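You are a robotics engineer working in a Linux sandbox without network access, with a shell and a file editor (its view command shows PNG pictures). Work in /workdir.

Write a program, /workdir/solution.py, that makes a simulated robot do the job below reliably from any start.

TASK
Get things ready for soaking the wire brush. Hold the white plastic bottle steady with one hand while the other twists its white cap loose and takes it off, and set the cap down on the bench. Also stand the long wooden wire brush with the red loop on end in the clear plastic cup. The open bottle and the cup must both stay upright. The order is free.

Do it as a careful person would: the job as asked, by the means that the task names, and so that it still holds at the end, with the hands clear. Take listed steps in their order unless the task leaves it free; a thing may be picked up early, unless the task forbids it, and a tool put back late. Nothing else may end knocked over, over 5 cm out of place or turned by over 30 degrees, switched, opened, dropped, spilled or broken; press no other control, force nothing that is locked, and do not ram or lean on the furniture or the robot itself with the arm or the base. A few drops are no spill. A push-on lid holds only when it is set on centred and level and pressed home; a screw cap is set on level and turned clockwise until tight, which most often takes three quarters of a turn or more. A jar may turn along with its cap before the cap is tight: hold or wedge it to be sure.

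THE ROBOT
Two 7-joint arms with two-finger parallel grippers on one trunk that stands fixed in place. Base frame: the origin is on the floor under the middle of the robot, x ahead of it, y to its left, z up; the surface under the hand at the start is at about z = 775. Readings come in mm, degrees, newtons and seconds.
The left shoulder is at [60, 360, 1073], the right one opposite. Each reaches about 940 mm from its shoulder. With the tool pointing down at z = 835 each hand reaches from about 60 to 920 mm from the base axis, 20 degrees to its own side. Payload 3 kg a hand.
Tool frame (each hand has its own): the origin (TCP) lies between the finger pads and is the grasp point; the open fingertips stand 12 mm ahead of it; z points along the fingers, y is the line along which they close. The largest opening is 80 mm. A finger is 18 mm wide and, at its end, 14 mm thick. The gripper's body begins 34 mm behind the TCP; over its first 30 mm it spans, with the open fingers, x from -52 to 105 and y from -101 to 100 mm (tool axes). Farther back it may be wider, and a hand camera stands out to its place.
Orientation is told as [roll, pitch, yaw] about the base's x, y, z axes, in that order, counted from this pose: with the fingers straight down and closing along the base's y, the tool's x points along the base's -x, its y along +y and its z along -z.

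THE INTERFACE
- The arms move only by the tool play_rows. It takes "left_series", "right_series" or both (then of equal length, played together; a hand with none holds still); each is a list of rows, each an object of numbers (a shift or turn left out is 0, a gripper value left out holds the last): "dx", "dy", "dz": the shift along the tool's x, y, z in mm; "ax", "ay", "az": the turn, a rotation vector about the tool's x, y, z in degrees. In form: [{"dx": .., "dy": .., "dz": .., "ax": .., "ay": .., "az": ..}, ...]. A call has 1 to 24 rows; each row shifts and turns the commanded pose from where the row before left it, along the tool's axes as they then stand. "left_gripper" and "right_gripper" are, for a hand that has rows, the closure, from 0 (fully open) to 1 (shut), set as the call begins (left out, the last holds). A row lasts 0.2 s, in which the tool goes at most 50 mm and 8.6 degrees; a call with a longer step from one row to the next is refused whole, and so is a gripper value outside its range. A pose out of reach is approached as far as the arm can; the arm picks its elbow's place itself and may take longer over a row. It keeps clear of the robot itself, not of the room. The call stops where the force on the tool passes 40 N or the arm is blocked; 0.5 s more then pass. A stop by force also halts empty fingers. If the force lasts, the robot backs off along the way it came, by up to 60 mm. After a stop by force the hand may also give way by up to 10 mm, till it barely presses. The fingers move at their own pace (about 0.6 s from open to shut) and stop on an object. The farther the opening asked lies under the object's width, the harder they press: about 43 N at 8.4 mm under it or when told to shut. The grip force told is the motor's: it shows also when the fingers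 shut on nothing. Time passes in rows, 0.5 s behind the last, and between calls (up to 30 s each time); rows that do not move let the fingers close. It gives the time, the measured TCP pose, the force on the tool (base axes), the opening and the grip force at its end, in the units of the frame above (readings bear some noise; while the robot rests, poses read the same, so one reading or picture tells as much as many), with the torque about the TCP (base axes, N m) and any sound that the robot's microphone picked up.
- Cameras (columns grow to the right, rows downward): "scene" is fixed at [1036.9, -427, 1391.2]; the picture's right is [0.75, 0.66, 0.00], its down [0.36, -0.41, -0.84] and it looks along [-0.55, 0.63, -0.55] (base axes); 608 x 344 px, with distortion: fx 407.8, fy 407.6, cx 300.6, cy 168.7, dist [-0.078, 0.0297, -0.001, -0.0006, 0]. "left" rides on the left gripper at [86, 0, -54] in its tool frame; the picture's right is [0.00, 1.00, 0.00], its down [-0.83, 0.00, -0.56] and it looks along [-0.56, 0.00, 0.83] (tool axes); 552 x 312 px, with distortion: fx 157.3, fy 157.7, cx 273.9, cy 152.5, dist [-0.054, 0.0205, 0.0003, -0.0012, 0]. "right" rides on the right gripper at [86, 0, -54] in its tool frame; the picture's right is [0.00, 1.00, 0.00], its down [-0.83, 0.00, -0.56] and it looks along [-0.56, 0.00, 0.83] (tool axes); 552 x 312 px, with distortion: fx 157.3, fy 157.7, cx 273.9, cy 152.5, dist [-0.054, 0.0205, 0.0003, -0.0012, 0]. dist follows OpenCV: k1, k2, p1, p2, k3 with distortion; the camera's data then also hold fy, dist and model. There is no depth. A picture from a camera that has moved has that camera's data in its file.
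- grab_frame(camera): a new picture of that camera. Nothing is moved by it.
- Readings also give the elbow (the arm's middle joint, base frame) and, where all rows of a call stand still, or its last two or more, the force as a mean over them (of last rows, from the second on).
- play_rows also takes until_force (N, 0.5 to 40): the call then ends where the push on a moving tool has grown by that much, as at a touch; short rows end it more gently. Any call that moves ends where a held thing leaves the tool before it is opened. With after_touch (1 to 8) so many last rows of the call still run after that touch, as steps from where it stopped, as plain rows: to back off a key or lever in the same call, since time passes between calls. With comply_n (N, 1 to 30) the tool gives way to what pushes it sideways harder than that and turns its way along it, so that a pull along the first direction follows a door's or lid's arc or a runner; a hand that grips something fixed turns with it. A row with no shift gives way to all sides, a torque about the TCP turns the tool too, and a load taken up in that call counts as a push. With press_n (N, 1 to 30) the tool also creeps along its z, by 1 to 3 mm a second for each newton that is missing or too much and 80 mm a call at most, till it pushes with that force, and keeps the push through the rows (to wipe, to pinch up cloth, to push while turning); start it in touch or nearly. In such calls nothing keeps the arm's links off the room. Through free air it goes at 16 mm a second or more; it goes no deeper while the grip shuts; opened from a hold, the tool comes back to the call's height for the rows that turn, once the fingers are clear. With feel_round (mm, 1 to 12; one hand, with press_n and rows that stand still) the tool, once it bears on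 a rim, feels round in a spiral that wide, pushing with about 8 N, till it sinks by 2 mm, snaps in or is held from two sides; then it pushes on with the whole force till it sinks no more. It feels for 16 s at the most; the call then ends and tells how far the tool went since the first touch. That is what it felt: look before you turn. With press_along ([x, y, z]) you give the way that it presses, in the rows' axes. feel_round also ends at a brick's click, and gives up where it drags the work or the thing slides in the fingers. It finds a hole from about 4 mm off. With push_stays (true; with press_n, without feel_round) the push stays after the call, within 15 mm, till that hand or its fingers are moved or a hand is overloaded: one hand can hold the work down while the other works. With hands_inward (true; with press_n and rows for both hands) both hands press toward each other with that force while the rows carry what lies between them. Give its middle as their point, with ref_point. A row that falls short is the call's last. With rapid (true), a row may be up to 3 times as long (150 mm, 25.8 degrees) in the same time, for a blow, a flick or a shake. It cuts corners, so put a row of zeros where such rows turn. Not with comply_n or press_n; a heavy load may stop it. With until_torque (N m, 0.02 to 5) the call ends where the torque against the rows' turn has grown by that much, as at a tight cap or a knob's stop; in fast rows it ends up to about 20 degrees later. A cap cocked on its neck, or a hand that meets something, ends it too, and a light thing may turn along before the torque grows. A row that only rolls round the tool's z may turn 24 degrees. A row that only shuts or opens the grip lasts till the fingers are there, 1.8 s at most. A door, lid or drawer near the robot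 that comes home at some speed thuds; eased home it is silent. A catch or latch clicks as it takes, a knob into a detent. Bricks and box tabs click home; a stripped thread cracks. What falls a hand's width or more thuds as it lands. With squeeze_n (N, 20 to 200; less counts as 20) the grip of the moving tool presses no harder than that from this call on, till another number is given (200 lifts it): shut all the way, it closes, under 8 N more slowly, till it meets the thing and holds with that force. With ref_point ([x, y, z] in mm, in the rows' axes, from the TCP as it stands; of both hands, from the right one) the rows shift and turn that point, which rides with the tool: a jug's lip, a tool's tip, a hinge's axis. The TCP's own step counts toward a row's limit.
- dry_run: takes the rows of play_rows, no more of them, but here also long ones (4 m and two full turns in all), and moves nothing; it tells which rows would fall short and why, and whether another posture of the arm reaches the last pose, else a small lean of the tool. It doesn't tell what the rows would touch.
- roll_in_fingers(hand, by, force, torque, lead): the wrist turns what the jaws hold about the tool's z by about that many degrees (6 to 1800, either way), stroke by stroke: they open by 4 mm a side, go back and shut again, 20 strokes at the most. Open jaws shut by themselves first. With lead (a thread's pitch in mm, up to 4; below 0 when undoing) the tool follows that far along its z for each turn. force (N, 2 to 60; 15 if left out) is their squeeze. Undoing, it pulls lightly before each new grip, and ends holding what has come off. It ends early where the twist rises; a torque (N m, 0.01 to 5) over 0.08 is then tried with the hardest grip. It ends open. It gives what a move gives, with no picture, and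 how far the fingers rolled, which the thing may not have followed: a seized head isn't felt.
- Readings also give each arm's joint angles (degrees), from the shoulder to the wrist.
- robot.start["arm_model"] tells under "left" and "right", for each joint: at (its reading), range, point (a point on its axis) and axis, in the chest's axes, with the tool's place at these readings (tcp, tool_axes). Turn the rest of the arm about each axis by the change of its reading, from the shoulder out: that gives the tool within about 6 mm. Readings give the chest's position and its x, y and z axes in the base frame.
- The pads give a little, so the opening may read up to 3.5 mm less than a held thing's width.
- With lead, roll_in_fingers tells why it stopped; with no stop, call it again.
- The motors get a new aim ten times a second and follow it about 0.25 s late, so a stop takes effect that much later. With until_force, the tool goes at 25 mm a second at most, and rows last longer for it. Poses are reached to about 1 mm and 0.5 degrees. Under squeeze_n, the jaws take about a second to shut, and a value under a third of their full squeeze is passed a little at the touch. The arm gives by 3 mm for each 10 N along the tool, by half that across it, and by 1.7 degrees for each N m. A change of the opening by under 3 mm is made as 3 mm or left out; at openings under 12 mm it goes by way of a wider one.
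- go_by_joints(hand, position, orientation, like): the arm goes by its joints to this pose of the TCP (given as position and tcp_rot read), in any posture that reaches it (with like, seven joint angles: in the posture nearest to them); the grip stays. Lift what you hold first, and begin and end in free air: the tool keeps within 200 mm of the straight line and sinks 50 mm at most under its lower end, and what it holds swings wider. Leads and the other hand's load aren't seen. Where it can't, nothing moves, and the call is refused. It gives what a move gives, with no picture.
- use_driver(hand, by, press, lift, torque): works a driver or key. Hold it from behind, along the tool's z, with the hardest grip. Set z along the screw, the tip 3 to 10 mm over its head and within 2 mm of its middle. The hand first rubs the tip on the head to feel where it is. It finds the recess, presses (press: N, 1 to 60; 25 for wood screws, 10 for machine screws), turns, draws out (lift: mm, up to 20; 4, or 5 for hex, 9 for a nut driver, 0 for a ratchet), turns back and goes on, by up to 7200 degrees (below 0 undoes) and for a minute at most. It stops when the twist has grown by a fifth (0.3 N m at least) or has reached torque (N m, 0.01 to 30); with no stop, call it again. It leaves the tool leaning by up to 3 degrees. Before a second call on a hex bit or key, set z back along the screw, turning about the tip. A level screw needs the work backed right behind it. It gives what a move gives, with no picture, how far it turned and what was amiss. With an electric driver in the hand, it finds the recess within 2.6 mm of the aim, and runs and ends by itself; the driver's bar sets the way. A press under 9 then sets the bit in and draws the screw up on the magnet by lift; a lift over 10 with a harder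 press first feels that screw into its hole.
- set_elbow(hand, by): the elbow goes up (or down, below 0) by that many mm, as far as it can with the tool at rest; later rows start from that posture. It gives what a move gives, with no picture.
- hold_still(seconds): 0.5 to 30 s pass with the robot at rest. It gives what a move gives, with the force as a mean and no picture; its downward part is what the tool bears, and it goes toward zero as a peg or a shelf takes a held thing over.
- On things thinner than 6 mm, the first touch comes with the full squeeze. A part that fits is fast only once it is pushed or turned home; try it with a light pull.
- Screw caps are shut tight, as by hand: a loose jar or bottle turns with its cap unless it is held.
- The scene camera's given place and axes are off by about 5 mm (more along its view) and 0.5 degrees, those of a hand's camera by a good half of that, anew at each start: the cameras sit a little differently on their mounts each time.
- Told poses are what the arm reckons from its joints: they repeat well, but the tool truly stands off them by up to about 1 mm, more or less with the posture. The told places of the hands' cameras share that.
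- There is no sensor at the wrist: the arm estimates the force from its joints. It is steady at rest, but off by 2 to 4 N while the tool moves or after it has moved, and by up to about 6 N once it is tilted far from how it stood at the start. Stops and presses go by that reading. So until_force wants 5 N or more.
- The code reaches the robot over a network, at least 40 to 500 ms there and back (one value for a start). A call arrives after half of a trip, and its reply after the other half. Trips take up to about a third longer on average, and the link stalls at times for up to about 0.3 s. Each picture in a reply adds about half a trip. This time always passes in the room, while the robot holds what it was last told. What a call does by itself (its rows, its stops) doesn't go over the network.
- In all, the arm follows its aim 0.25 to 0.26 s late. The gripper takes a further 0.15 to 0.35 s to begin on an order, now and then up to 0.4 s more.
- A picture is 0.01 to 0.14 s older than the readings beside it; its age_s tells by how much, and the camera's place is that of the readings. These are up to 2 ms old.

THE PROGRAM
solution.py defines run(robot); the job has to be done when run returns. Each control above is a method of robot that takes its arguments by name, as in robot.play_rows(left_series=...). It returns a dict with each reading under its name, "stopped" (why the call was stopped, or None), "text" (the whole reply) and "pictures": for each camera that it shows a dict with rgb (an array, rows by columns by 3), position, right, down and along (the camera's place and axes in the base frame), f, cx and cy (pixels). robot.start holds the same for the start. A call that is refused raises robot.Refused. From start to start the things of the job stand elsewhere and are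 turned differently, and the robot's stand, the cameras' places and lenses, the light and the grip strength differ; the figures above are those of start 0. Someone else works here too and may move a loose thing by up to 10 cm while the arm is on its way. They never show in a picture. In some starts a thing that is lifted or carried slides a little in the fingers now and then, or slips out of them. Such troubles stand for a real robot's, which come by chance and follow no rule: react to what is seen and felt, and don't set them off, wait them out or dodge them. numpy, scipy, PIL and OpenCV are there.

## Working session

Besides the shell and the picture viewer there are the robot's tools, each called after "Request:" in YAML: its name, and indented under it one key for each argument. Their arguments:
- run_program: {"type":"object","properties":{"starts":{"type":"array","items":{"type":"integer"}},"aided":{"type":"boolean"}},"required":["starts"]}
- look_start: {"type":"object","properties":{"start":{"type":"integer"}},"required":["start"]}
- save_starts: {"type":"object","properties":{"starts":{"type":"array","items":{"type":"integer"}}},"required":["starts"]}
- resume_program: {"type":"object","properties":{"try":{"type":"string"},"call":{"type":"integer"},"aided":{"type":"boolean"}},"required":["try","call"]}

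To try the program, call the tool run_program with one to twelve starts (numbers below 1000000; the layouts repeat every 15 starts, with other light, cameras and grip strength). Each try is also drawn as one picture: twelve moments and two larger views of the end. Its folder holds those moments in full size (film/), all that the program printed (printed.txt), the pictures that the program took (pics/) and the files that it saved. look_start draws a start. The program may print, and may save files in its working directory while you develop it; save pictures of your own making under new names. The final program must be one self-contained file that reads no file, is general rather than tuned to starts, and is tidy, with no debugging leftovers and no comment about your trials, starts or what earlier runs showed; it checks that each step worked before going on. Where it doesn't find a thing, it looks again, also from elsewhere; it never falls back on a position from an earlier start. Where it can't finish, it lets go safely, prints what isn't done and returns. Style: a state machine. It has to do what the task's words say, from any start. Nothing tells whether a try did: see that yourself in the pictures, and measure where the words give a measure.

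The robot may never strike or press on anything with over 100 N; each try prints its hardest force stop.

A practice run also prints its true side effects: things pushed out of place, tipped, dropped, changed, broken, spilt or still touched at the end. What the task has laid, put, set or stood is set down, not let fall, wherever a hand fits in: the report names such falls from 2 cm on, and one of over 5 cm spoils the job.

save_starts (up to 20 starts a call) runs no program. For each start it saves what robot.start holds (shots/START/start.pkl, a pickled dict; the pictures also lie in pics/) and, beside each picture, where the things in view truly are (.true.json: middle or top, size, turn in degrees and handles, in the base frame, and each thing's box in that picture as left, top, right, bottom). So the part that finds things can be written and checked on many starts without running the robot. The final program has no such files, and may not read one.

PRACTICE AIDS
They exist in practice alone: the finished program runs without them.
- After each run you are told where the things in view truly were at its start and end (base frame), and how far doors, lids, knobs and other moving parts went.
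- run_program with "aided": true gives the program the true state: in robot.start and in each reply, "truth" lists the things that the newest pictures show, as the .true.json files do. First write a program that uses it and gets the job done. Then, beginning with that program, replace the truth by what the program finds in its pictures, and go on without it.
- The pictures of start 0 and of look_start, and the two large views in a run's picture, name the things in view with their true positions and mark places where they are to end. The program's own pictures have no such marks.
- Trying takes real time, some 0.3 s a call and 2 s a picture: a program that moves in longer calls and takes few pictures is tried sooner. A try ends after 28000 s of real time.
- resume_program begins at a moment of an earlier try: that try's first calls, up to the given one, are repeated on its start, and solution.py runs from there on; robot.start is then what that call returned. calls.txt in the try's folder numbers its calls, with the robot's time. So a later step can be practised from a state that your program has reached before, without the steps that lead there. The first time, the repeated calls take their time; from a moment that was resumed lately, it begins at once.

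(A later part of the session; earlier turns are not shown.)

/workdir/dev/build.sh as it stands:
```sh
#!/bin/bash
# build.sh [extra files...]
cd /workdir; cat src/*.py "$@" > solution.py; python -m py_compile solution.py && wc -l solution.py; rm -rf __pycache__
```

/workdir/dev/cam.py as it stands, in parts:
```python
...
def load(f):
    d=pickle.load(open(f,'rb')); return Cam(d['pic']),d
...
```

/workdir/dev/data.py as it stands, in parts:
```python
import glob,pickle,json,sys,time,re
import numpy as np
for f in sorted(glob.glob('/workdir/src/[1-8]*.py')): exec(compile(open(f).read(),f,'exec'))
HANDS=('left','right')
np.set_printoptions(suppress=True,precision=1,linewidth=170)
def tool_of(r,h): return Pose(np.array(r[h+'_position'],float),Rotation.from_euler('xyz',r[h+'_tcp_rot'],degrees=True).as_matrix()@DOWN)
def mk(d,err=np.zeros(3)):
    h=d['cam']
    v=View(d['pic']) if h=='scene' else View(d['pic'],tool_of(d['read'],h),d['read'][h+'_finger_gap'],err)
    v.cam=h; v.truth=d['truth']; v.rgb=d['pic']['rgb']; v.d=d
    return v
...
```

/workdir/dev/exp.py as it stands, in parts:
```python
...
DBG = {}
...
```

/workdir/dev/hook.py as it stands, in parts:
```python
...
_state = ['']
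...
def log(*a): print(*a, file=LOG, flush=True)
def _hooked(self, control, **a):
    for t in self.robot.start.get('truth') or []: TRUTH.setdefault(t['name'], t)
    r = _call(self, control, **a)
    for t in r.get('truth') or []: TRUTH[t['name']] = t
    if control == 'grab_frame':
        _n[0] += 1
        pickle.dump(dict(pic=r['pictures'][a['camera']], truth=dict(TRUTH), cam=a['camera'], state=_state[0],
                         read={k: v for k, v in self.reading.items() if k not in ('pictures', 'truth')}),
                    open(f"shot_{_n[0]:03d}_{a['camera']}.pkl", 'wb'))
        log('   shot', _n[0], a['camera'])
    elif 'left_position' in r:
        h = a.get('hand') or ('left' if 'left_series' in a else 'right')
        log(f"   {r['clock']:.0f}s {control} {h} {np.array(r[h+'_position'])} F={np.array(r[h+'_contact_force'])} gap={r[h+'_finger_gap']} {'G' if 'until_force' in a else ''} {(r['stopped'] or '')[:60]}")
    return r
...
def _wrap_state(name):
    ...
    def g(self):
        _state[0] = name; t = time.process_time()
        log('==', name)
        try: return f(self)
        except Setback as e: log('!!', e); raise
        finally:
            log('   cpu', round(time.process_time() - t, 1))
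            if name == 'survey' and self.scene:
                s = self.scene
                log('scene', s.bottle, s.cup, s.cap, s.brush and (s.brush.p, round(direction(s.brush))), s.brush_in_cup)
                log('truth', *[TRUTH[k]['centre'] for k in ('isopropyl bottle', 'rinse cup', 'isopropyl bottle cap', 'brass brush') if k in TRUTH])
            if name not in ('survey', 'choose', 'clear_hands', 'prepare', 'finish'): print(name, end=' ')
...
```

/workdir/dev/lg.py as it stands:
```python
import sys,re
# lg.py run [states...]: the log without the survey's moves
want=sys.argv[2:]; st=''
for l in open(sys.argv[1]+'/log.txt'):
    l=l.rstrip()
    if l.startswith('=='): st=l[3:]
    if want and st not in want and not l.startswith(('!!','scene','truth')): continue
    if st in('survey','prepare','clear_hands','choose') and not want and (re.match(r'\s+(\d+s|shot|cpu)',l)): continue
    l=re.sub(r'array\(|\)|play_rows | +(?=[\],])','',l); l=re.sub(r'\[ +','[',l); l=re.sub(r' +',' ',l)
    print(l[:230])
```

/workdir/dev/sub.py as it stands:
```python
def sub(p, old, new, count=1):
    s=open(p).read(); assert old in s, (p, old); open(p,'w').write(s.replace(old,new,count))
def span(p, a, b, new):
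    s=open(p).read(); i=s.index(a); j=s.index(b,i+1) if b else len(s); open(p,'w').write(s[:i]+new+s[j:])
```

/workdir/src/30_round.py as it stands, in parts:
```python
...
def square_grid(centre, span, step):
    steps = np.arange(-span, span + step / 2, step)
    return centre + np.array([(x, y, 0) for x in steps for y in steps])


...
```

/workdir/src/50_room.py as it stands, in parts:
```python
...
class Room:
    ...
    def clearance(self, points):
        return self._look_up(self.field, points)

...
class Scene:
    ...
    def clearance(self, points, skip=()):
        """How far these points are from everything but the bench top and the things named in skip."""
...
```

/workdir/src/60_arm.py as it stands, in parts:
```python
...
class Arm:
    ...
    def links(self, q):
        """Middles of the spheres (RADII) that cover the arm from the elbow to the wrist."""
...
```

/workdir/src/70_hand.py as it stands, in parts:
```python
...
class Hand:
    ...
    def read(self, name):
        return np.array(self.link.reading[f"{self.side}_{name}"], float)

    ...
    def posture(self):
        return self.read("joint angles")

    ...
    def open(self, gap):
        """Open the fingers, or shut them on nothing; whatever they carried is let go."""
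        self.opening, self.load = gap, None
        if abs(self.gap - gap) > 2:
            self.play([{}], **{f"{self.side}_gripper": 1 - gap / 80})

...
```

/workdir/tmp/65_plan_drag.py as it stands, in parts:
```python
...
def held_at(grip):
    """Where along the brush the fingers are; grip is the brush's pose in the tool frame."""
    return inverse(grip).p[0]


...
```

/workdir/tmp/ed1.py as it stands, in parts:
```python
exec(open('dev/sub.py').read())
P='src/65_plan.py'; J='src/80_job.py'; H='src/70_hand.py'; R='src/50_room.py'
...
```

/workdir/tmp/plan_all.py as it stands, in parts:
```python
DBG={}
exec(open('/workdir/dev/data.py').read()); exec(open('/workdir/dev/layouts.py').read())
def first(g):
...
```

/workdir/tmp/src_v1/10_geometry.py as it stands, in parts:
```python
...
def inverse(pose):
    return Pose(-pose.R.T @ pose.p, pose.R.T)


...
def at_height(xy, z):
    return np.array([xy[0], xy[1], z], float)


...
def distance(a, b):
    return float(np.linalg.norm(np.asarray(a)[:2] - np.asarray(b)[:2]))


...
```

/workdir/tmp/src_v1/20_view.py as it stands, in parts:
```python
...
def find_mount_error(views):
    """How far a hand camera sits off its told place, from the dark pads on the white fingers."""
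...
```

```bash
cd /workdir && python - <<'EOF'
exec(open('dev/sub.py').read())
sub('dev/data.py',"exec(compile(open(f).read(),f,'exec'))","exec(compile(open(f).read().replace('take.merit))\\n','take.merit)); DBG[id(found[-1].poses)] = pushed\\n'),f,'exec'))")
sub('dev/data.py',"import numpy as np\n","import numpy as np\nDBG={}\ndef held_at(g): return inverse(g).p[0]\n")
sub('dev/hook.py',"""gap={r[h+'_finger_gap']} {'G'""","""gap={r[h+'_finger_gap']} {_links(h)} {'G'""")
sub('dev/hook.py',"def _hooked(","""JOB = []
def _links(h):
    if not JOB or JOB[0].scene is None: return ''
    hand = JOB[0].hands[h]
    g = JOB[0].scene.clearance(hand.arm.links(hand.posture[None])[0]) - hand.arm.RADII
    return f'L{g.argmin()}={g.min():.0f}' if g.min() < 40 else ''
def _hooked(""")
sub('dev/hook.py',"_state[0] = name; t","JOB[:] = [self]; _state[0] = name; t")
EOF
dev/build.sh dev/hook.py
```

```text
1712 solution.py
```

Request:
run_program:
  starts: [3,6,7,8]
  aided: true

```text
start 3: the program ran to its end; ended at 663 s after 400 calls; force stops 0; side effects: none; picture: runs/022_start3/film.png
truly, at the start (base frame, mm): isopropyl bottle middle [638.0, 74.0, 854.0], turned -86.0 degrees; brass brush middle [883.0, -49.0, 786.0], turned -102.0 degrees; rinse cup middle [705.0, -78.0, 830.0], turned 153.0 degrees; filament dryer lid middle [670.0, -290.0, 888.0], turned to -0.0 degrees (shut 0.0, open 100.0); isopropyl bottle cap middle [638.0, 74.0, 928.0], turned -86.0 degrees; filament dryer plug middle [490.0, -190.0, 830.0], turned -6.0 degrees; grey filament spool middle [572.0, 264.0, 808.0], turned -10.0 degrees; filament dryer middle [685.0, -290.0, 808.0], turned 90.0 degrees; filament dryer cord middle [490.0, -337.0, 790.0]; red filament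 spool middle [773.0, 276.0, 808.0], turned -12.0 degrees; filament dryer start button middle [818.0, -192.0, 819.0], slid to -0.0 (shut 0.0, open 4.0); silver filament spool middle [580.0, 466.0, 808.0], turned -57.0 degrees; empty spool middle [600.0, -584.0, 836.0], turned 10.0 degrees; orange filament spool middle [783.0, 477.0, 808.0], turned -71.0 degrees; spent desiccant canister middle [890.0, -150.0, 801.0], turned 70.0 degrees
truly, at the end (base frame, mm): isopropyl bottle middle [610.0, 90.0, 854.0], turned -83.0 degrees; brass brush middle [727.0, -75.0, 880.0], turned 93.0 degrees; rinse cup middle [705.0, -78.0, 830.0], turned 154.0 degrees; empty spool middle [600.0, -584.0, 836.0], turned 10.0 degrees; silver filament spool middle [580.0, 466.0, 808.0], turned -57.0 degrees; filament dryer cord middle [490.0, -337.0, 790.0]; filament dryer lid middle [670.0, -290.0, 888.0], turned to -0.0 degrees (shut 0.0, open 100.0); winder take up turntable middle [600.0, -584.0, 800.0], turned to -0.0 degrees (shut 0.0, open 360.0)
truly, parts that move: filament dryer lid turns from 0 (shut) to 100 (open) degrees: -0 at the start, -0 to -0 on the way, -0 at the end; filament dryer start button slides from 0 (shut) to 4 (open) mm: -0 at the start, -0 to -0 on the way, -0 at the end; winder take up turntable turns from 0 (shut) to 360 (open) degrees: -0 at the start, -0 to -0 on the way, -0 at the end; flush cutters handle turns from 0 (shut) to 19 (open) degrees: -0 at the start, -0 to -0 on the way, -0 at the end; flush cutters handle turns from 0 (shut) to 19 (open) degrees: -0 at the start, -0 to -0 on the way, -0 at the end; flush cutters handle turns from 0 (shut) to 19 (open) degrees: -0 at the start, -0 to -0 on the way, -0 at the end; filament dryer heat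 dial turns from 0 (shut) to 120 (open) degrees: 0 at the start, 0 to 0 on the way, 0 at the end; filament dryer power switch turns from 0 (shut) to 44 (open) degrees: -0 at the start, -0 to -0 on the way, -0 at the end
move_bottle hold_bottle unscrew set_cap_down take_brush TAKE_BRUSH: the cup is 10 mm from where it was
take_brush TAKE_BRUSH: the cup is 10 mm from where it was
take_brush stand_brush STAND_BRUSH: go_by_joints was refused: it found no way there; nothing moved
stand_brush STAND_BRUSH: the cup is 80 mm from where it was
stand_brush Done.

start 6: the program ran to its end; ended at 698 s after 337 calls; force stops 0; side effects: none; picture: runs/022_start6/film.png
truly, at the start (base frame, mm): isopropyl bottle middle [541.0, -86.0, 854.0], turned 89.0 degrees; brass brush middle [531.0, 91.0, 786.0], turned 79.0 degrees; rinse cup middle [713.0, 69.0, 830.0], turned -70.0 degrees; isopropyl bottle cap middle [541.0, -86.0, 928.0], turned 89.0 degrees; filament dryer lid middle [670.0, -290.0, 888.0], turned to -0.0 degrees (shut 0.0, open 100.0); filament dryer plug middle [490.0, -190.0, 830.0], turned -6.0 degrees; grey filament spool middle [572.0, 264.0, 808.0], turned -10.0 degrees; filament dryer middle [685.0, -290.0, 808.0], turned 90.0 degrees; filament dryer cord middle [490.0, -337.0, 790.0]; red filament spool middle [773.0, 276.0, 808.0], turned -12.0 degrees; filament dryer start button middle [818.0, -192.0, 819.0], slid to -0.0 (shut 0.0, open 4.0); silver filament spool middle [580.0, 466.0, 808.0], turned -57.0 degrees; empty spool middle [600.0, -584.0, 836.0], turned 10.0 degrees
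truly, at the end (base frame, mm): isopropyl bottle middle [541.0, -86.0, 854.0], turned 89.0 degrees; brass brush middle [686.0, 73.0, 873.0], turned 84.0 degrees; rinse cup middle [713.0, 69.0, 830.0], turned -70.0 degrees; empty spool middle [600.0, -584.0, 836.0], turned 10.0 degrees; silver filament spool middle [580.0, 466.0, 808.0], turned -57.0 degrees; filament dryer cord middle [490.0, -337.0, 790.0]; filament dryer lid middle [670.0, -290.0, 888.0], turned to -0.0 degrees (shut 0.0, open 100.0); winder take up turntable middle [600.0, -584.0, 800.0], turned to -0.0 degrees (shut 0.0, open 360.0)
truly, parts that move: filament dryer lid turns from 0 (shut) to 100 (open) degrees: -0 at the start, -0 to -0 on the way, -0 at the end; filament dryer start button slides from 0 (shut) to 4 (open) mm: -0 at the start, -0 to -0 on the way, -0 at the end; winder take up turntable turns from 0 (shut) to 360 (open) degrees: -0 at the start, -0 to -0 on the way, -0 at the end; flush cutters handle turns from 0 (shut) to 19 (open) degrees: -0 at the start, -0 to -0 on the way, -0 at the end; flush cutters handle turns from 0 (shut) to 19 (open) degrees: -0 at the start, -0 to -0 on the way, -0 at the end; flush cutters handle turns from 0 (shut) to 19 (open) degrees: -0 at the start, -0 to -0 on the way, -0 at the end; filament dryer heat dial turns from 0 (shut) to 120 (open) degrees: 0 at the start, 0 to 0 on the way, 0 at the end; filament dryer power switch turns from 0 (shut) to 44 (open) degrees: -0 at the start, -0 to -0 on the way, -0 at the end
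hold_bottle unscrew set_cap_down push_brush take_brush solution.py:1706: UserWarning: Gimbal lock detected. Setting third angle to zero since it is not possible to uniquely determine all angles.
  log('   route', self.side, f'merit {route.merit:.0f}', [p.p for p in route.poses], 'yaw', round(yaw_of(route.poses[-1])), 'q', route.postures[-1]); _enter(self, route)
pass_brush stand_brush STAND_BRUSH: go_by_joints was refused: it found no way there; nothing moved
stand_brush Not done: the brush is not in the cup

start 7: the program ran to its end; ended at 428 s after 252 calls; force stops 0; side effects: none; picture: runs/022_start7/film.png
truly, at the start (base frame, mm): isopropyl bottle middle [525.0, 48.0, 854.0], turned 33.0 degrees; brass brush middle [779.0, -55.0, 786.0], turned -107.0 degrees; rinse cup middle [606.0, -88.0, 830.0], turned -121.0 degrees; isopropyl bottle cap middle [525.0, 48.0, 928.0], turned 33.0 degrees; grey filament spool middle [472.0, 264.0, 808.0], turned -10.0 degrees; filament dryer lid middle [570.0, -290.0, 888.0], turned to -0.0 degrees (shut 0.0, open 100.0); red filament spool middle [673.0, 276.0, 808.0], turned -12.0 degrees; silver filament spool middle [480.0, 466.0, 808.0], turned -57.0 degrees; filament dryer middle [585.0, -290.0, 808.0], turned 90.0 degrees; filament dryer start button middle [718.0, -192.0, 819.0], slid to -0.0 (shut 0.0, open 4.0); filament dryer plug middle [390.0, -190.0, 830.0], turned -6.0 degrees; filament dryer heat dial middle [723.0, -325.0, 824.0], turned to 0.0 degrees (shut 0.0, open 120.0); filament dryer power switch middle [730.0, -384.0, 822.0], turned to -0.0 degrees (shut 0.0, open 44.0); orange filament spool middle [683.0, 477.0, 808.0], turned -71.0 degrees; spent desiccant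 canister middle [790.0, -150.0, 801.0], turned 70.0 degrees
truly, at the end (base frame, mm): isopropyl bottle middle [527.0, 47.0, 854.0], turned 36.0 degrees; brass brush middle [594.0, -104.0, 877.0], turned -43.0 degrees; rinse cup middle [606.0, -88.0, 830.0], turned -121.0 degrees; empty spool middle [500.0, -584.0, 836.0], turned 10.0 degrees; silver filament spool middle [480.0, 466.0, 808.0], turned -57.0 degrees; filament dryer lid middle [570.0, -290.0, 888.0], turned to -0.0 degrees (shut 0.0, open 100.0); winder take up turntable middle [500.0, -584.0, 800.0], turned to -0.0 degrees (shut 0.0, open 360.0); filament dryer cord middle [390.0, -337.0, 790.0]; white filament spool middle [475.0, 667.0, 808.0], turned -92.0 degrees; grey filament spool middle [472.0, 264.0, 808.0], turned -10.0 degrees
truly, parts that move: filament dryer lid turns from 0 (shut) to 100 (open) degrees: -0 at the start, -0 to -0 on the way, -0 at the end; filament dryer start button slides from 0 (shut) to 4 (open) mm: -0 at the start, -0 to -0 on the way, -0 at the end; filament dryer heat dial turns from 0 (shut) to 120 (open) degrees: 0 at the start, 0 to 0 on the way, 0 at the end; filament dryer power switch turns from 0 (shut) to 44 (open) degrees: -0 at the start, -0 to -0 on the way, -0 at the end; winder take up turntable turns from 0 (shut) to 360 (open) degrees: -0 at the start, -0 to -0 on the way, -0 at the end; flush cutters handle turns from 0 (shut) to 19 (open) degrees: -0 at the start, -0 to -0 on the way, -0 at the end; flush cutters handle turns from 0 (shut) to 19 (open) degrees: -0 at the start, -0 to -0 on the way, -0 at the end; flush cutters handle turns from 0 (shut) to 19 (open) degrees: -0 at the start, -0 to -0 on the way, -0 at the end
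hold_bottle unscrew set_cap_down take_brush TAKE_BRUSH: the brush isn't seen where it was
take_brush stand_brush Done.

start 8: the program ran to its end; ended at 392 s after 256 calls; force stops 1, the hardest at 40 N; side effects: none; picture: runs/022_start8/film.png
truly, at the start (base frame, mm): isopropyl bottle middle [520.0, -97.0, 854.0], turned -61.0 degrees; brass brush middle [823.0, -90.0, 786.0], turned 76.0 degrees; rinse cup middle [652.0, -16.0, 830.0], turned 86.0 degrees; isopropyl bottle cap middle [520.0, -97.0, 928.0], turned -61.0 degrees; grey filament spool middle [572.0, 214.0, 808.0], turned -10.0 degrees; filament dryer lid middle [670.0, -340.0, 888.0], turned to -0.0 degrees (shut 0.0, open 100.0); red filament spool middle [773.0, 226.0, 808.0], turned -12.0 degrees; filament dryer plug middle [490.0, -240.0, 830.0], turned -6.0 degrees; silver filament spool middle [580.0, 416.0, 808.0], turned -57.0 degrees; filament dryer cord middle [490.0, -387.0, 790.0]; orange filament spool middle [783.0, 427.0, 808.0], turned -71.0 degrees; filament dryer middle [685.0, -340.0, 808.0], turned 90.0 degrees; flush cutters handle middle [876.0, 52.0, 780.0], turned to -0.0 degrees (shut 0.0, open 19.0); flush cutters middle [889.0, 105.0, 780.0], turned 57.0 degrees
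truly, at the end (base frame, mm): isopropyl bottle middle [520.0, -98.0, 854.0], turned -62.0 degrees; brass brush middle [645.0, -46.0, 879.0], turned 173.0 degrees; rinse cup middle [652.0, -16.0, 830.0], turned 86.0 degrees; filament dryer cord middle [490.0, -387.0, 790.0]; silver filament spool middle [580.0, 416.0, 808.0], turned -57.0 degrees; filament dryer lid middle [670.0, -340.0, 888.0], turned to -0.0 degrees (shut 0.0, open 100.0); empty spool middle [600.0, -634.0, 836.0], turned 10.0 degrees; white filament spool middle [575.0, 617.0, 808.0], turned -92.0 degrees; filament dryer plug middle [490.0, -240.0, 830.0], turned -6.0 degrees
truly, parts that move: filament dryer lid turns from 0 (shut) to 100 (open) degrees: -0 at the start, -0 to -0 on the way, -0 at the end; flush cutters handle turns from 0 (shut) to 19 (open) degrees: -0 at the start, -0 to -0 on the way, -0 at the end; flush cutters handle turns from 0 (shut) to 19 (open) degrees: -0 at the start, -0 to -0 on the way, -0 at the end; flush cutters handle turns from 0 (shut) to 19 (open) degrees: -0 at the start, -0 to -0 on the way, -0 at the end; filament dryer start button slides from 0 (shut) to 4 (open) mm: -0 at the start, -0 to -0 on the way, -0 at the end; filament dryer heat dial turns from 0 (shut) to 120 (open) degrees: 0 at the start, 0 to 0 on the way, 0 at the end; filament dryer power switch turns from 0 (shut) to 44 (open) degrees: -0 at the start, -0 to -0 on the way, -0 at the end
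hold_bottle unscrew set_cap_down take_brush pass_brush PASS_BRUSH: go_by_joints was refused: it found no way there; nothing moved
pass_brush stand_brush Done.
```

```bash
cd /workdir && python dev/lg.py runs/022_start3 take_brush stand_brush | cut -c1-200 | grep -v '^ shot' | head -150
```

```text
scene [639. 73.8 775.] [705. -79.5 775.] None ([885.3, -48.8, 775.], -12 False
truth [638.0, 74.0, 854.0] [705.0, -78.0, 830.0] [638.0, 74.0, 928.0] [883.0, -49.0, 786.0]
scene [609.8 89.5 775.] [704.8 -79.8 775.] None ([884.9, -48.3, 775.], -12 False
truth [609.0, 89.0, 854.0] [705.0, -78.0, 830.0] [609.0, 89.0, 928.0] [883.0, -49.0, 786.0]
scene [611.8 90.2 775.] [704.8 -80. 775.] [783.8 100. 775.] ([885.3, -48.8, 775.], -12 False
truth [610.0, 90.0, 854.0] [705.0, -78.0, 830.0] [781.0, 100.0, 783.0] [883.0, -49.0, 786.0]
== take_brush
 route right merit 13 [[720.8, -79.5, 1180.], [817.5, -38.4, 890.], [817.5, -38.4, 790.]] yaw 172 q [24.8 69.5 -1.1 52.3 -8.9 46.7 -141.7]
 299s right [399.9 -479.7 1180.1] F=[1.5 -1.7 0.1] gap=42.1
 303s go_by_joints right [720.6 -79.1 1180.1] F=[-0.3 -2.1 1.] gap=42.1
 307s left [783.7 288.2 1090.3] F=[0.4 -0.4 -0.2] gap=79.9
 310s right [791.1 -50.2 968.6] F=[-0.5 -0.3 -0.4] gap=42.1
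 round bottle [610.8 90.5] 0.21 [0.08, 0.16]
 round cup [706. -75.2] 0.66 [0.49, 0.62]
 312s right [799.7 -45.3 942.8] F=[1.9 -0.3 0.1] gap=42.1 G
 round bottle [610.2 90.8] 0.15 [0.08, 0.11]
 round cup [706.8 -75.8] 0.63 [0.49, 0.56]
 315s right [808.6 -43. 916.1] F=[0.2 -0.7 1.6] gap=42.1 G
 round bottle [609.8 93.2] 0.12 [0.08, 0.1]
 round cup [707.2 -75.5] 0.59 [0.49, 0.47]
 317s right [816.8 -38.1 890.4] F=[1.5 -1.2 0.9] gap=42.1 G
 round bottle [707. 71.5] 0.10 [0.1, 0.02]
 round cup [707.2 -74.5] 0.57 [0.5, 0.37]
 fit_brush [883.7 -47.4 775.] score 0.84 centre [883.7 -47.4 786.] truth [883.0, -49.0, 786.0] turn [0. 0. -0.2] tipshift [-1.7 0.9 0.]
 320s right [817.5 -37.8 865.1] F=[-1.4 -0.9 1.8] gap=42.1 G
 round bottle [706.8 71.5] 0.10 [0.1, 0.0]
 round cup [707. -74.2] 0.54 [0.49, 0.26]
 322s right [815.4 -37.5 840.3] F=[0.2 -0.9 1.1] gap=42.1 G
 round bottle [706.8 71.5] 0.10 [0.1, 0.0]
 round cup [706.8 -74.] 0.52 [0.52, 0.16]
 324s right [816.2 -37.2 815.5] F=[0.1 -0.9 0.] gap=42.1 G
 round bottle [706.5 71.5] 0.10 [0.1, 0.0]
 round cup [707. -70.2] 0.54 [0.54, 0.06]
!! the cup is 10 mm from where it was
 cpu 1.8
scene [611.2 90. 775.] [704.8 -79.5 775.] [784. 100. 775.] ([885.3, -49.2, 775.], -13 False
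truth [610.0, 90.0, 854.0] [705.0, -78.0, 830.0] [781.0, 100.0, 783.0] [883.0, -49.0, 786.0]
== take_brush
 route right merit 12 [[720.9, -79.4, 1180.], [817.5, -38.3, 890.], [817.5, -38.3, 790.]] yaw 175 q [24.4 69.1 -0.7 53.2 -8.5 45.7 -145.6]
 375s right [400.2 -479.6 1179.7] F=[1.3 -1.3 1.3] gap=42.1
 379s go_by_joints right [721.1 -79.1 1180.1] F=[0. -1.1 0.8] gap=42.1
 383s left [783.8 288.9 1090.] F=[1.7 1.8 -0.7] gap=79.9
 386s right [790.8 -49.8 969.1] F=[-0.5 -1.4 1.3] gap=42.1
 round bottle [609.8 90.8] 0.23 [0.09, 0.2]
 round cup [705. -75.8] 0.67 [0.5, 0.63]
 389s right [800.1 -45.4 943.3] F=[1.2 -0.5 1.9] gap=42.1 G
 round bottle [610.5 89.8] 0.14 [0.09, 0.1]
 round cup [706.5 -76.] 0.62 [0.5, 0.55]
 391s right [809. -41.5 916.4] F=[1.6 -0.7 0.2] gap=42.1 G
 round bottle [610.5 91.8] 0.12 [0.09, 0.07]
 round cup [707.2 -75.2] 0.59 [0.49, 0.46]
 394s right [816.9 -38. 889.9] F=[1. -0.2 1.7] gap=42.1 G
 round bottle [706.5 71.8] 0.10 [0.1, 0.02]
 round cup [707. -74.5] 0.58 [0.5, 0.37]
 fit_brush [883.9 -47.6 775.] score 0.85 centre [883.9 -47.6 786.] truth [883.0, -49.0, 786.0] turn [0. 0. 0.4] tipshift [-1.2 2.3 0.]
 396s right [817.2 -38.5 864.7] F=[1.3 -0.3 2.] gap=42.1 G
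 round bottle [706.2 71.5] 0.10 [0.1, 0.0]
 round cup [707. -74.2] 0.55 [0.5, 0.29]
 398s right [816.5 -36.8 839.9] F=[0.9 -1.1 1.7] gap=42.1 G
 round bottle [706. 71.8] 0.11 [0.11, 0.0]
 round cup [707.2 -74.8] 0.53 [0.51, 0.18]
 400s right [815.9 -37.2 815.6] F=[0.7 -1.4 -0.1] gap=42.1 G
 round bottle [706.8 71.8] 0.10 [0.1, 0.0]
 round cup [708. -70.] 0.53 [0.52, 0.07]
!! the cup is 10 mm from where it was
 cpu 1.6
scene [611.8 90.5 775.] [705. -79.8 775.] [783.5 100.2 775.] ([885.1, -48.3, 775.], -12 False
truth [610.0, 90.0, 854.0] [705.0, -78.0, 830.0] [781.0, 100.0, 783.0] [883.0, -49.0, 786.0]
== take_brush
 route right merit 13 [[720.5, -79.4, 1180.], [817.2, -38.3, 890.], [817.2, -38.3, 790.]] yaw 172 q [24.7 69.4 -1.1 52.6 -8.9 46.6 -142.]
 453s right [400.1 -480.1 1180.] F=[-0.3 -0.3 -0.3] gap=42.1
 457s go_by_joints right [720.3 -79.1 1179.3] F=[0.6 -2.6 1.1] gap=42.1
 461s left [782.4 287.8 1089.8] F=[2. 0.8 -0.1] gap=79.9
 464s right [790.5 -48.1 968.3] F=[1.4 -2.1 0.3] gap=42.1
 465s right [790.9 -50.2 969.8] F=[0. -0.1 0.9] gap=42.1
 round bottle [611.2 90.] 0.22 [0.11, 0.16]
 round cup [706. -75.8] 0.66 [0.52, 0.62]
 467s right [799.6 -45. 942.1] F=[0.5 -0.6 0.4] gap=42.1 G
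 round bottle [611.2 90.] 0.17 [0.11, 0.1]
 round cup [705.2 -75.8] 0.63 [0.52, 0.56]
 470s right [808.2 -43.2 916.9] F=[0.3 -0.7 1.1] gap=42.1 G
 round bottle [611.8 95.5] 0.13 [0.1, 0.09]
 round cup [707.8 -75.2] 0.60 [0.52, 0.48]
 472s right [817. -37.7 889.9] F=[-0.1 -1.6 2.6] gap=42.1 G
 round bottle [705.8 71.8] 0.10 [0.1, 0.02]
 round cup [707.5 -74.] 0.59 [0.52, 0.36]
 fit_brush [883.7 -47.4 775.] score 0.84 centre [883.7 -47.4 786.] truth [883.0, -49.0, 786.0] turn [0. 0. -0.5] tipshift [-1.6 0.1 0.]
 474s right [816.7 -37.5 864.3] F=[-0.2 -1.8 2.3] gap=42.1 G
 round bottle [611.2 88.8] 0.10 [0.1, 0.0]
 round cup [707.2 -73.8] 0.56 [0.51, 0.26]
 477s right [816.5 -37.8 840.3] F=[-0.3 -0.5 1.8] gap=42.1 G
 round bottle [706.5 71.8] 0.10 [0.1, 0.0]
 round cup [707.2 -73.8] 0.55 [0.52, 0.16]
 479s right [815.8 -36.8 814.9] F=[-0.8 -1.4 2.] gap=42.1 G
 round bottle [611.2 88.8] 0.10 [0.1, 0.0]
 round cup [707. -71.2] 0.55 [0.54, 0.05]
 fit_brush [883.4 -47.8 775.] score 0.90 centre [883.4 -47.8 786.] truth [883.0, -49.0, 786.0] turn [0. 0. 0.3] tipshift [-0.1 0.2 0.]
 481s right [815.4 -37.1 810.4] F=[0.7 -2.2 0.9] gap=42.1 G
 484s right [815.9 -37.3 790.2] F=[-0.1 -1.3 0.8] gap=42.1 L8=32 G
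 fit_brush [883.3 -48. 775.] score 0.90 centre [883.3 -48. 786.] truth [883.0, -49.0, 786.0] turn [0. 0. -0.1] tipshift [-0.2 -0.4 0.]
 q [24.3 69.1 0. 53. -10.4 46.5 -141.4]
 486s right [815.8 -37.3 790.2] F=[-0.3 -1.4 0.7] gap=25.9 L8=32
 487s right [815.8 -37.2 790.2] F=[-0.4 -1.2 0.8] gap=25.9 L8=32
 490s right [817.1 -37.3 889.4] F=[-0.2 -1.2 0.2] gap=25.9
 fit_brush [884.2 -45.4 871.6] score 0.91 centre [884.5 -45.6 882.6] truth [885.0, -45.0, 885.0] turn [0.7 1.7 1.] tipshift [0.4 4.2 -5.6]
 495s left [400.5 480. 1180.2] F=[2.8 2.5 -1.5] gap=79.9
 500s right [743.4 -69.5 1115.4] F=[0.5 -3.2 0.5] gap=25.9
 502s right [722. -78.9 1180.9] F=[1. -1.2 -0.2] gap=25.9
 503s right [720.5 -79.5 1180.4] F=[1. -0.3 1.4] gap=25.9
 cpu 2.3
== stand_brush
 route right merit 31 [[644.1, -77.9, 1180.], [644.1, -77.9, 1123.9], [731., -79.5, 1078.9], [731., -79.5, 948.9], [678.9, -78.6, 978.6]] yaw 1 q [87.2 49.3 -65.3 126.6 1.1 -19. 47.9]
!! go_by_joints was refused: it found no way there; nothing moved
 cpu 0.0
scene [610.5 91.2 775.] [704.8 -78.2 775.] [783.8 101.8 775.] None False
truth [610.0, 90.0, 854.0] [705.0, -78.0, 830.0] [781.0, 100.0, 783.0] [335.0, -481.0, 1159.0]
== stand_brush
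 route right merit 30 [[663.5, -8.2, 1180.], [663.5, -8.2, 1123.3], [732., -67.4, 1078.3], [732., -67.4, 948.3], [690.9, -31.9, 973.7]] yaw -35 q [83.4 50.8 -56.9 98.4 -35.7 43.9 94.6]
 538s go_by_joints right [663.7 -8.1 1179.5] F=[2.3 -0.6 1.9] gap=25.9
 540s right [663.1 -8.9 1123.6] F=[0.2 2.3 2.3] gap=25.9
 round bottle [614. 86.5] 0.39 [0.39, 0.0]
 round cup [703. -76.2] 0.57 [0.57, 0.0]
 543s right [731.6 -66.8 1078.4] F=[-0.4 0.6 2.5] gap=25.9
 round bottle [613.5 87.2] 0.40 [0.4, 0.0]
 round cup [703. -75.8] 0.57 [0.57, 0.0]
 fit_brush [725.4 -84.6 1010.7] score 0.90 centre [716.8 -78. 1012.3] truth [715.0, -75.0, 1013.0] turn [0.1 1.1 0.6] tipshift [1.6 -3.9 -0.3]
 544s right [731.5 -63.4 1078.2] F=[0.6 0.4 2.1] gap=25.9
 546s right [730.8 -63. 1050.9] F=[0.8 0.5 2.5] gap=25.9 G
 round bottle [613.5 87.2] 0.40 [0.4, 0.0]
 round cup [704.8 -76.5] 0.50 [0.5, 0.0]
 548s right [730.9 -63.3 1022.6] F=[2. 0.4 2.9] gap=25.9 G
 round bottle [613.5 87.] 0.40 [0.4, 0.0]
 round cup [702. -75.] 0.46 [0.46, 0.0]
 551s right [730.7 -63.8 994.8] F=[2. 0.4 3.] gap=25.9 G
 round bottle [613.8 86.8] 0.40 [0.4, 0.0]
 round cup [666. -8.8] 0.47 [0.47, 0.0]
!! the cup is 80 mm from where it was
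 cpu 1.2
scene [610.5 91.2 775.] [704.5 -78.2 775.] [784. 101.8 775.] None False
truth [610.0, 90.0, 854.0] [705.0, -78.0, 830.0] [781.0, 100.0, 783.0] [335.0, -481.0, 1158.0]
== stand_brush
 route right merit 30 [[645.4, -89., 1180.], [645.4, -89., 1124.3], [729.7, -72.5, 1079.3], [729.7, -72.5, 949.3], [679.1, -82.4, 980.]] yaw 13 q [-46.1 59.1 78.7 120.8 -136.3 49.3 93.4]
 593s go_by_joints right [645.2 -89.4 1180.4] F=[1.7 -1.4 1.9] gap=25.9
 598s left [784.3 242.1 1090.5] F=[1.8 0.8 -1.1] gap=79.9
 599s right [645.5 -88.9 1124.7] F=[0.7 -0.2 2.5] gap=25.9
 round bottle [609.5 89.2] 0.49 [0.49, 0.0]
 round cup [704. -77.] 0.67 [0.67, 0.0]
 602s right [729.5 -71.5 1078.8] F=[0.9 -0.2 2.3] gap=25.9
 round bottle [609.5 89.2] 0.49 [0.49, 0.0]
 round cup [704.2 -76.5] 0.67 [0.67, 0.0]
```

```bash
cd /workdir && grep -n -B12 -A6 'force\b' runs/022_start8/log.txt | grep -v shot | cut -c1-200 | head -80; grep -h -o 'L[0-9]*=-*[0-9]*' runs/022_start*/log.txt | sort -t= -k2 -n | uniq -c | head -20
```

```text
135-    round bottle [611.1  24.5] 0.01 [0.01]
136-    round cup [672.2  93.2] 0.18 [0.18]
137-   127s play_rows left [760.   40.4 827.3] F=[ 0.6  1.4 -0.7] gap=32.9  G 
139-    round bottle [604.1  29.2] 0.01 [0.01]
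140-    round cup [774.5  93.5] 0.22 [0.22]
141-   129s play_rows left [760.1  39.5 799.4] F=[0.7 1.1 0.4] gap=32.9  G 
143-    round bottle [605.3  24.7] 0.00 [0.0]
144-    round cup [772.   88.5] 0.03 [0.03]
145-   132s play_rows left [760.   39.4 787. ] F=[0.4 1.4 2.9] gap=32.9  G 
146:   132s play_rows left [760.4  39.3 786.7] F=[0.8 0.8 0.8] gap=42.9   stopped in row 1 (left hand): the force on the tool passed i
147-   134s play_rows left [759.7  40.1 807.4] F=[-0.1  0.  -1.5] gap=42.9  G 
149-   cpu 0.6
150-== clear_hands
151-   135s play_rows left [759.7  40.1 807.3] F=[-0.2 -0.1 -1.6] gap=47.7   
152-   139s play_rows left [760.2  41.5 970.1] F=[ 0.  -0.1 -1.1] gap=47.7   
--
346-    round bottle [518.2 -98. ] 0.39 [0.43, 0.29]
347-    round cup [651.2 -17.2] 0.65 [0.56, 0.61]
348-   344s play_rows left [639.8 -53.5 997.2] F=[ 0.5  0.2 -0.4] gap=26.3  G 
351-    round bottle [518.2 -98. ] 0.38 [0.41, 0.29]
352-    round cup [650.2 -18.2] 0.64 [0.46, 0.68]
353-   346s play_rows left [638.9 -53.5 969.7] F=[-0.5 -0.4  0.5] gap=26.3  G 
356-    round bottle [518.  -97.8] 0.39 [0.4, 0.29]
357-    round cup [650.2 -17.2] 0.65 [0.45, 0.67]
358:   350s play_rows left [639.  -54.4 950. ] F=[-0.6 -1.5  1.4] gap=26.3  G stopped in row 18 (left hand): the force on the tool changed
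361-    round bottle [518.5 -98. ] 0.39 [0.43, 0.29]
362-    round cup [650.5 -17.8] 0.69 [0.49, 0.69]
363-   352s play_rows left [639.  -54.5 949.9] F=[-0.9 -1.5  0.9] gap=32.6   
364-   353s play_rows left [639.  -54.5 949.9] F=[-0.8 -1.6  0.9] gap=38.5   
      2 L5=16
      3 L8=16
      2 L5=17
      4 L7=22
      2 L8=22
      1 L8=24
      3 L7=27
      1 L7=29
      2 L8=30
      1 L2=31
      1 L2=32
      3 L8=32
      1 L2=33
      2 L2=34
      1 L11=35
      2 L11=36
      1 L2=37
      5 L3=37
      1 L7=37
      3 L8=37
```

```bash
cd /workdir && for r in runs/022_start*; do echo $r; python dev/lg.py $r set_cap_down | grep -E '^ [0-9]+s' | tail -4 | cut -c1-110; done; python dev/lg.py runs/022_start7 take_brush | grep -E 'fit_brush|!!|scene|truth' | cut -c1-170; sed -n 138,149p runs/022_start8/log.txt | grep shot; tail -32 runs/022_start6/log.txt | grep -E 'shot|scene|truth' | tr '\n' ' '; cat dev/mont.py
```

```text
runs/022_start3
 224s left [779.9 99.1 798.9] F=[2.4 1.2 1.] gap=32.4 G
 227s left [780.9 100.3 788.5] F=[0.7 0.3 0.8] gap=32.4 L8=37 G stopped in row 10 (left hand: the force on the
 228s left [780.9 100.2 788.4] F=[0.6 0.1 0.5] gap=48.2 L8=37
 230s left [780.1 99.8 806.6] F=[0.9 0.6 -2.4] gap=48.2 G
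runs/022_start6
 171s right [760.3 -40.8 798.8] F=[2.5 1.1 0.2] gap=32.6 G
 175s right [760.5 -39.1 788.2] F=[2.5 0.9 1.2] gap=32.6 G stopped in row 10 (right hand: the force on the too
 176s right [759.9 -39.7 788.2] F=[2.3 0.1 0.1] gap=47.8
 178s right [759.7 -39.9 806.7] F=[1.5 1.1 0.1] gap=47.8 G
runs/022_start7
 142s left [679.5 60.1 798.9] F=[-1. 1.7 1.] gap=32.5 L8=30 G
 146s left [681.3 59.6 788.5] F=[-1.2 0.8 1.3] gap=32.5 L8=22 G stopped in row 10 (left hand: the force on the
 147s left [680.4 59.2 788.4] F=[-1.2 0.7 1.] gap=48.4 L8=22
 149s left [680.3 60.6 806.9] F=[-1.6 0.1 -0.8] gap=48.4 L8=37 G
runs/022_start8
 129s left [760.1 39.5 799.4] F=[0.7 1.1 0.4] gap=32.9 G
 132s left [760. 39.4 787.] F=[0.4 1.4 2.9] gap=32.9 G
 132s left [760.4 39.3 786.7] F=[0.8 0.8 0.8] gap=42.9 stopped in row 1 (left hand: the force on the tool pass
 134s left [759.7 40.1 807.4] F=[-0.1 0. -1.5] gap=42.9 G
scene [525.8 46.8 775.] [606.2 -89. 775.] None ([780.4, -55.7, 775.], -18 False
truth [525.0, 48.0, 854.0] [606.0, -88.0, 830.0] [525.0, 48.0, 928.0] [779.0, -55.0, 786.0]
scene [527.5 45.2 775.] [606.8 -89. 775.] [681.5 59.8 775.] ([780.7, -55.6, 775.], -18 False
truth [527.0, 47.0, 854.0] [606.0, -88.0, 830.0] [681.0, 61.0, 783.0] [779.0, -55.0, 786.0]
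 fit_brush [780.9 -53.3 775.] score 0.78 centre [780.9 -53.3 786.] truth [779.0, -55.0, 786.0] turn [0. 0. 0.] tipshift [0.2 2.3 0.]
 fit_brush [785.2 -62. 775.] score 0.00 centre [785.2 -62. 786.] truth [810.0, -15.0, 786.0] turn [0. 0. 0.4] tipshift [4.7 -7.9 0.]
!! the brush isn't seen where it was
scene [527.8 45.2 775.] [606.2 -89. 775.] [681.5 59.5 775.] ([811.3, -16., 775.], -17 False
truth [527.0, 47.0, 854.0] [606.0, -88.0, 830.0] [681.0, 61.0, 783.0] [810.0, -15.0, 786.0]
 fit_brush [809.9 -13.9 775.] score 0.82 centre [809.9 -13.9 786.] truth [810.0, -15.0, 786.0] turn [0. 0. 0.] tipshift [-1.3 2.2 0.]
 fit_brush [809.7 -13.8 775.] score 0.90 centre [809.7 -13.8 786.] truth [810.0, -15.0, 786.0] turn [0. 0. 0.1] tipshift [-0.1 0.3 0.]
 fit_brush [808.9 -13.7 775.] score 0.90 centre [808.9 -13.7 786.] truth [810.0, -15.0, 786.0] turn [0. 0. -0.2] tipshift [-0.9 -0.3 0.]
 fit_brush [813.4 -13.7 875.3] score 0.91 centre [813.4 -13.7 886.3] truth [814.0, -14.0, 886.0] turn [0.5 -0.2 1.3] tipshift [1.8 4.2 0.3]
scene [527.8 45.2 775.] [606.2 -89. 775.] [681.8 59.5 775.] None True
truth [527.0, 47.0, 854.0] [606.0, -88.0, 830.0] [681.0, 61.0, 783.0] [594.0, -104.0, 877.0]
   shot 31 left
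   shot 32 left
   shot 33 left
    fit_brush [ 925.1 -325.7  775. ] score 0.11 centre [ 925.1 -325.7  786. ] truth [686.0, 73.0, 873.0] turn [0.  0.  1.3] tipshift [-2.  -4.7  0. ]     fit_brush [ 956.6 -337.1  775. ] score 0.10 centre [ 956.6 -337.1  786. ] truth [686.0, 73.0, 873.0] turn [0.  0.  2.8] tipshift [-10.6  11.5   0. ]     fit_brush [ 903.9 -314.8  775. ] score 0.11 centre [ 903.9 -314.8  786. ] truth [686.0, 73.0, 873.0] turn [ 0.  0. -7.] tipshift [24.5 -7.3  0. ]    shot 114 left    shot 115 left    shot 116 left    shot 117 right    shot 118 right    shot 119 right     fit_brush [ 926.  -324.9  775. ] score 0.10 centre [ 926.  -324.9  786. ] truth [686.0, 73.0, 873.0] turn [ 0.   0.  -1.9] tipshift [ 4.6 -0.6  0. ]     fit_brush [ 968.1 -343.5  775. ] score 0.09 centre [ 968.1 -343.5  786. ] truth [686.0, 73.0, 873.0] turn [0.  0.  1.8] tipshift [-5.  14.2  0. ]     fit_brush [ 894.7 -317.5  775. ] score 0.09 centre [ 894.7 -317.5  786. ] truth [686.0, 73.0, 873.0] turn [0.  0.  3.5] tipshift [ -1.8 -15.2   0. ] scene [540.8 -86.5 775. ] [713.   69.2 775. ] [754.5 -43.2 775. ] None False truth [541.0, -86.0, 854.0] [713.0, 69.0, 830.0] [754.0, -43.0, 783.0] [686.0, 73.0, 873.0] import sys,cv2,numpy as np
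# usage: mont.py out cols scale files...
out,cols,sc=sys.argv[1],int(sys.argv[2]),float(sys.argv[3])
ims=[]
for f in sys.argv[4:]:
    im=cv2.resize(cv2.imread(f),None,fx=sc,fy=sc,interpolation=cv2.INTER_CUBIC)
    cv2.putText(im,'/'.join(f.split('/')[-3::2]),(4,14),0,0.45,(0,255,255),1); ims.append(im)
H=max(i.shape[0] for i in ims);W=max(i.shape[1] for i in ims)
ims=[cv2.copyMakeBorder(i,0,H-i.shape[0],0,W-i.shape[1],0) for i in ims]
while len(ims)%cols: ims.append(np.zeros_like(ims[0]))
cv2.imwrite(out,np.vstack([np.hstack(ims[i:i+cols]) for i in range(0,len(ims),cols)]))
```

```bash
cd /workdir && cat > dev/shots.py <<'EOF'
import sys,pickle,glob,cv2,numpy as np
# shots.py out cols scale run n...
out,cols,sc,run=sys.argv[1],int(sys.argv[2]),float(sys.argv[3]),sys.argv[4]
ims=[]
for n in sys.argv[5:]:
    f=glob.glob(f'{run}/shot_{int(n):03d}_*.pkl')[0]; d=pickle.load(open(f,'rb'))
    im=cv2.resize(np.ascontiguousarray(np.asarray(d['pic']['rgb'],np.uint8)[...,::-1]),None,fx=sc,fy=sc,interpolation=cv2.INTER_CUBIC)
    cv2.putText(im,f"{n} {d['cam']} {d['state']}",(4,14),0,0.45,(0,255,255),1); ims.append(im)
while len(ims)%cols: ims.append(np.zeros_like(ims[0]))
cv2.imwrite(out,np.vstack([np.hstack(ims[i:i+cols]) for i in range(0,len(ims),cols)]))
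EOF
python dev/shots.py tmp/a.png 2 1.2 runs/022_start8 32 33; python dev/shots.py tmp/b.png 3 0.9 runs/022_start6 102 103 104 105 106 107
```

```text
(no output)
```

View /workdir/tmp/a.png

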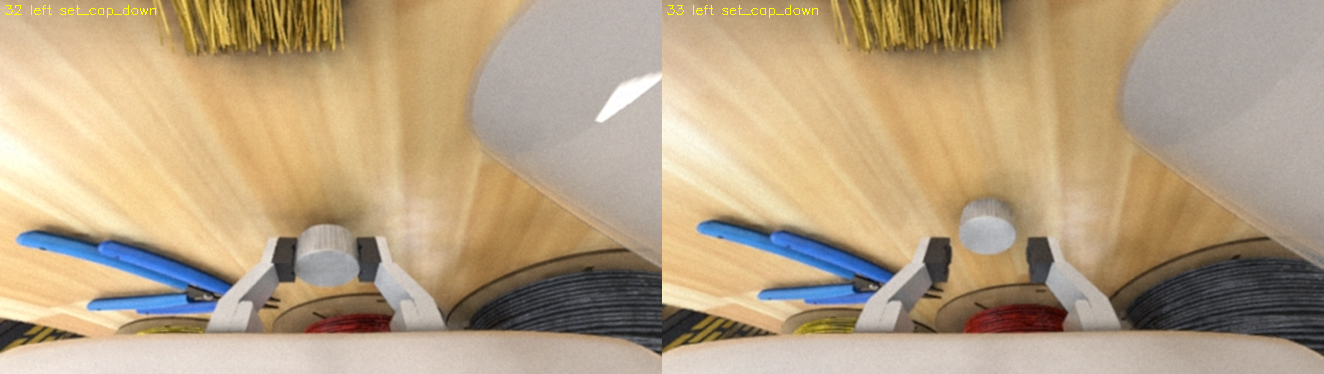

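View /workdir/tmp/b.png

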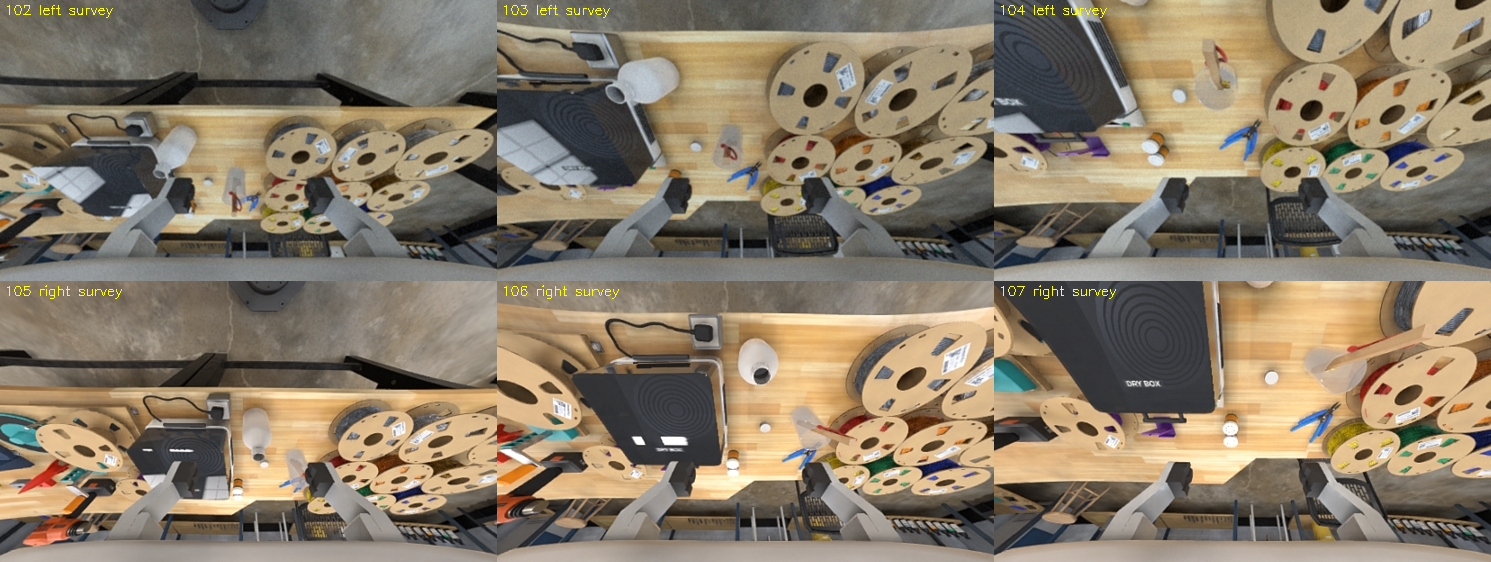

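```bash
cd /workdir && cat > tmp/incup.py <<'EOF'
exec(open('/workdir/dev/data.py').read())
import os
for run in sorted(glob.glob('runs/0*')):
    fs=sorted(glob.glob(run+'/shot_*.pkl'))
    if not fs or not os.path.exists(run+'/log.txt'): continue
    ds=[pickle.load(open(f,'rb')) for f in fs]
    if 'state' not in ds[0]: continue
    groups=[list(g) for k,g in itertools.groupby(ds,key=lambda d:d['state']) if k=='survey']
    if not groups: continue
    vs=[mk(d) for d in ds[:2]]; err={v.cam:find_mount_error([v])[0] for v in vs}
    if len(err)<2: continue
    for g in ([groups[0],groups[-1]] if len(groups)>1 else groups):
        views=[mk(d,err[d['cam']]) for d in g[:6]]; t=g[min(5,len(g)-1)]['truth']
        cup=np.array(t['rinse cup']['centre']); b=np.array(t['brass brush']['centre'])
        points = np.vstack([square_grid(at_height(cup, z), 78, 3) for z in range(894, 966, 3)])
        red, seen = np.array([view.read("red", points) for view in views]).transpose(1, 0, 2)
        ag=((red>0.5)*seen).sum(0); s=seen.sum(0)
        print(run[5:], 'IN ' if b[2]>860 and distance(b,cup)<50 else 'out', cup[:2], b[2], 'old',((ag>=3)&(ag>=s-1)).sum(), [int((ag>=k).sum()) for k in (3,4,5)], 'share',[int(((ag>=3)&(ag>k*s)).sum()) for k in (0.5,0.6,0.7)],flush=True)
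EOF
OMP_NUM_THREADS=1 python tmp/incup.py
```

```text
009_start0 out [698. -48.] 786.0 old 0 [0, 0, 0] share [0, 0, 0]
010_start0 out [698. -48.] 786.0 old 0 [0, 0, 0] share [0, 0, 0]
010_start0 IN  [698. -48.] 877.0 old 174 [627, 224, 117] share [425, 224, 174]
010_start5 out [427.  80.] 786.0 old 0 [0, 0, 0] share [0, 0, 0]
010_start5 IN  [427.  80.] 877.0 old 356 [356, 150, 0] share [356, 356, 356]
011_start1 out [538.  32.] 786.0 old 0 [0, 0, 0] share [0, 0, 0]
011_start1 IN  [538.  32.] 877.0 old 197 [197, 91, 0] share [197, 197, 197]
011_start2 out [618.  29.] 786.0 old 0 [0, 0, 0] share [0, 0, 0]
011_start2 IN  [618.  29.] 877.0 old 251 [759, 251, 100] share [759, 251, 251]
011_start4 out [635. 102.] 786.0 old 0 [0, 0, 0] share [0, 0, 0]
011_start4 IN  [635. 102.] 877.0 old 204 [571, 204, 85] share [571, 204, 204]
011_start9 out [536.  73.] 786.0 old 0 [0, 0, 0] share [0, 0, 0]
011_start9 out [534.  70.] 790.0 old 0 [0, 0, 0] share [0, 0, 0]
022_start3 out [705. -78.] 786.0 old 0 [0, 0, 0] share [0, 0, 0]
022_start3 IN  [705. -78.] 880.0 old 401 [867, 294, 94] share [820, 401, 401]
022_start6 out [713.  69.] 786.0 old 0 [0, 0, 0] share [0, 0, 0]
022_start6 IN  [713.  69.] 873.0 old 11 [34, 11, 0] share [34, 11, 11]
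022_start7 out [606. -88.] 786.0 old 0 [0, 0, 0] share [0, 0, 0]
022_start7 IN  [606. -88.] 877.0 old 251 [269, 23, 0] share [269, 251, 251]
022_start8 out [652. -16.] 786.0 old 0 [0, 0, 0] share [0, 0, 0]
022_start8 IN  [652. -16.] 879.0 old 34 [77, 34, 20] share [77, 34, 34]
```

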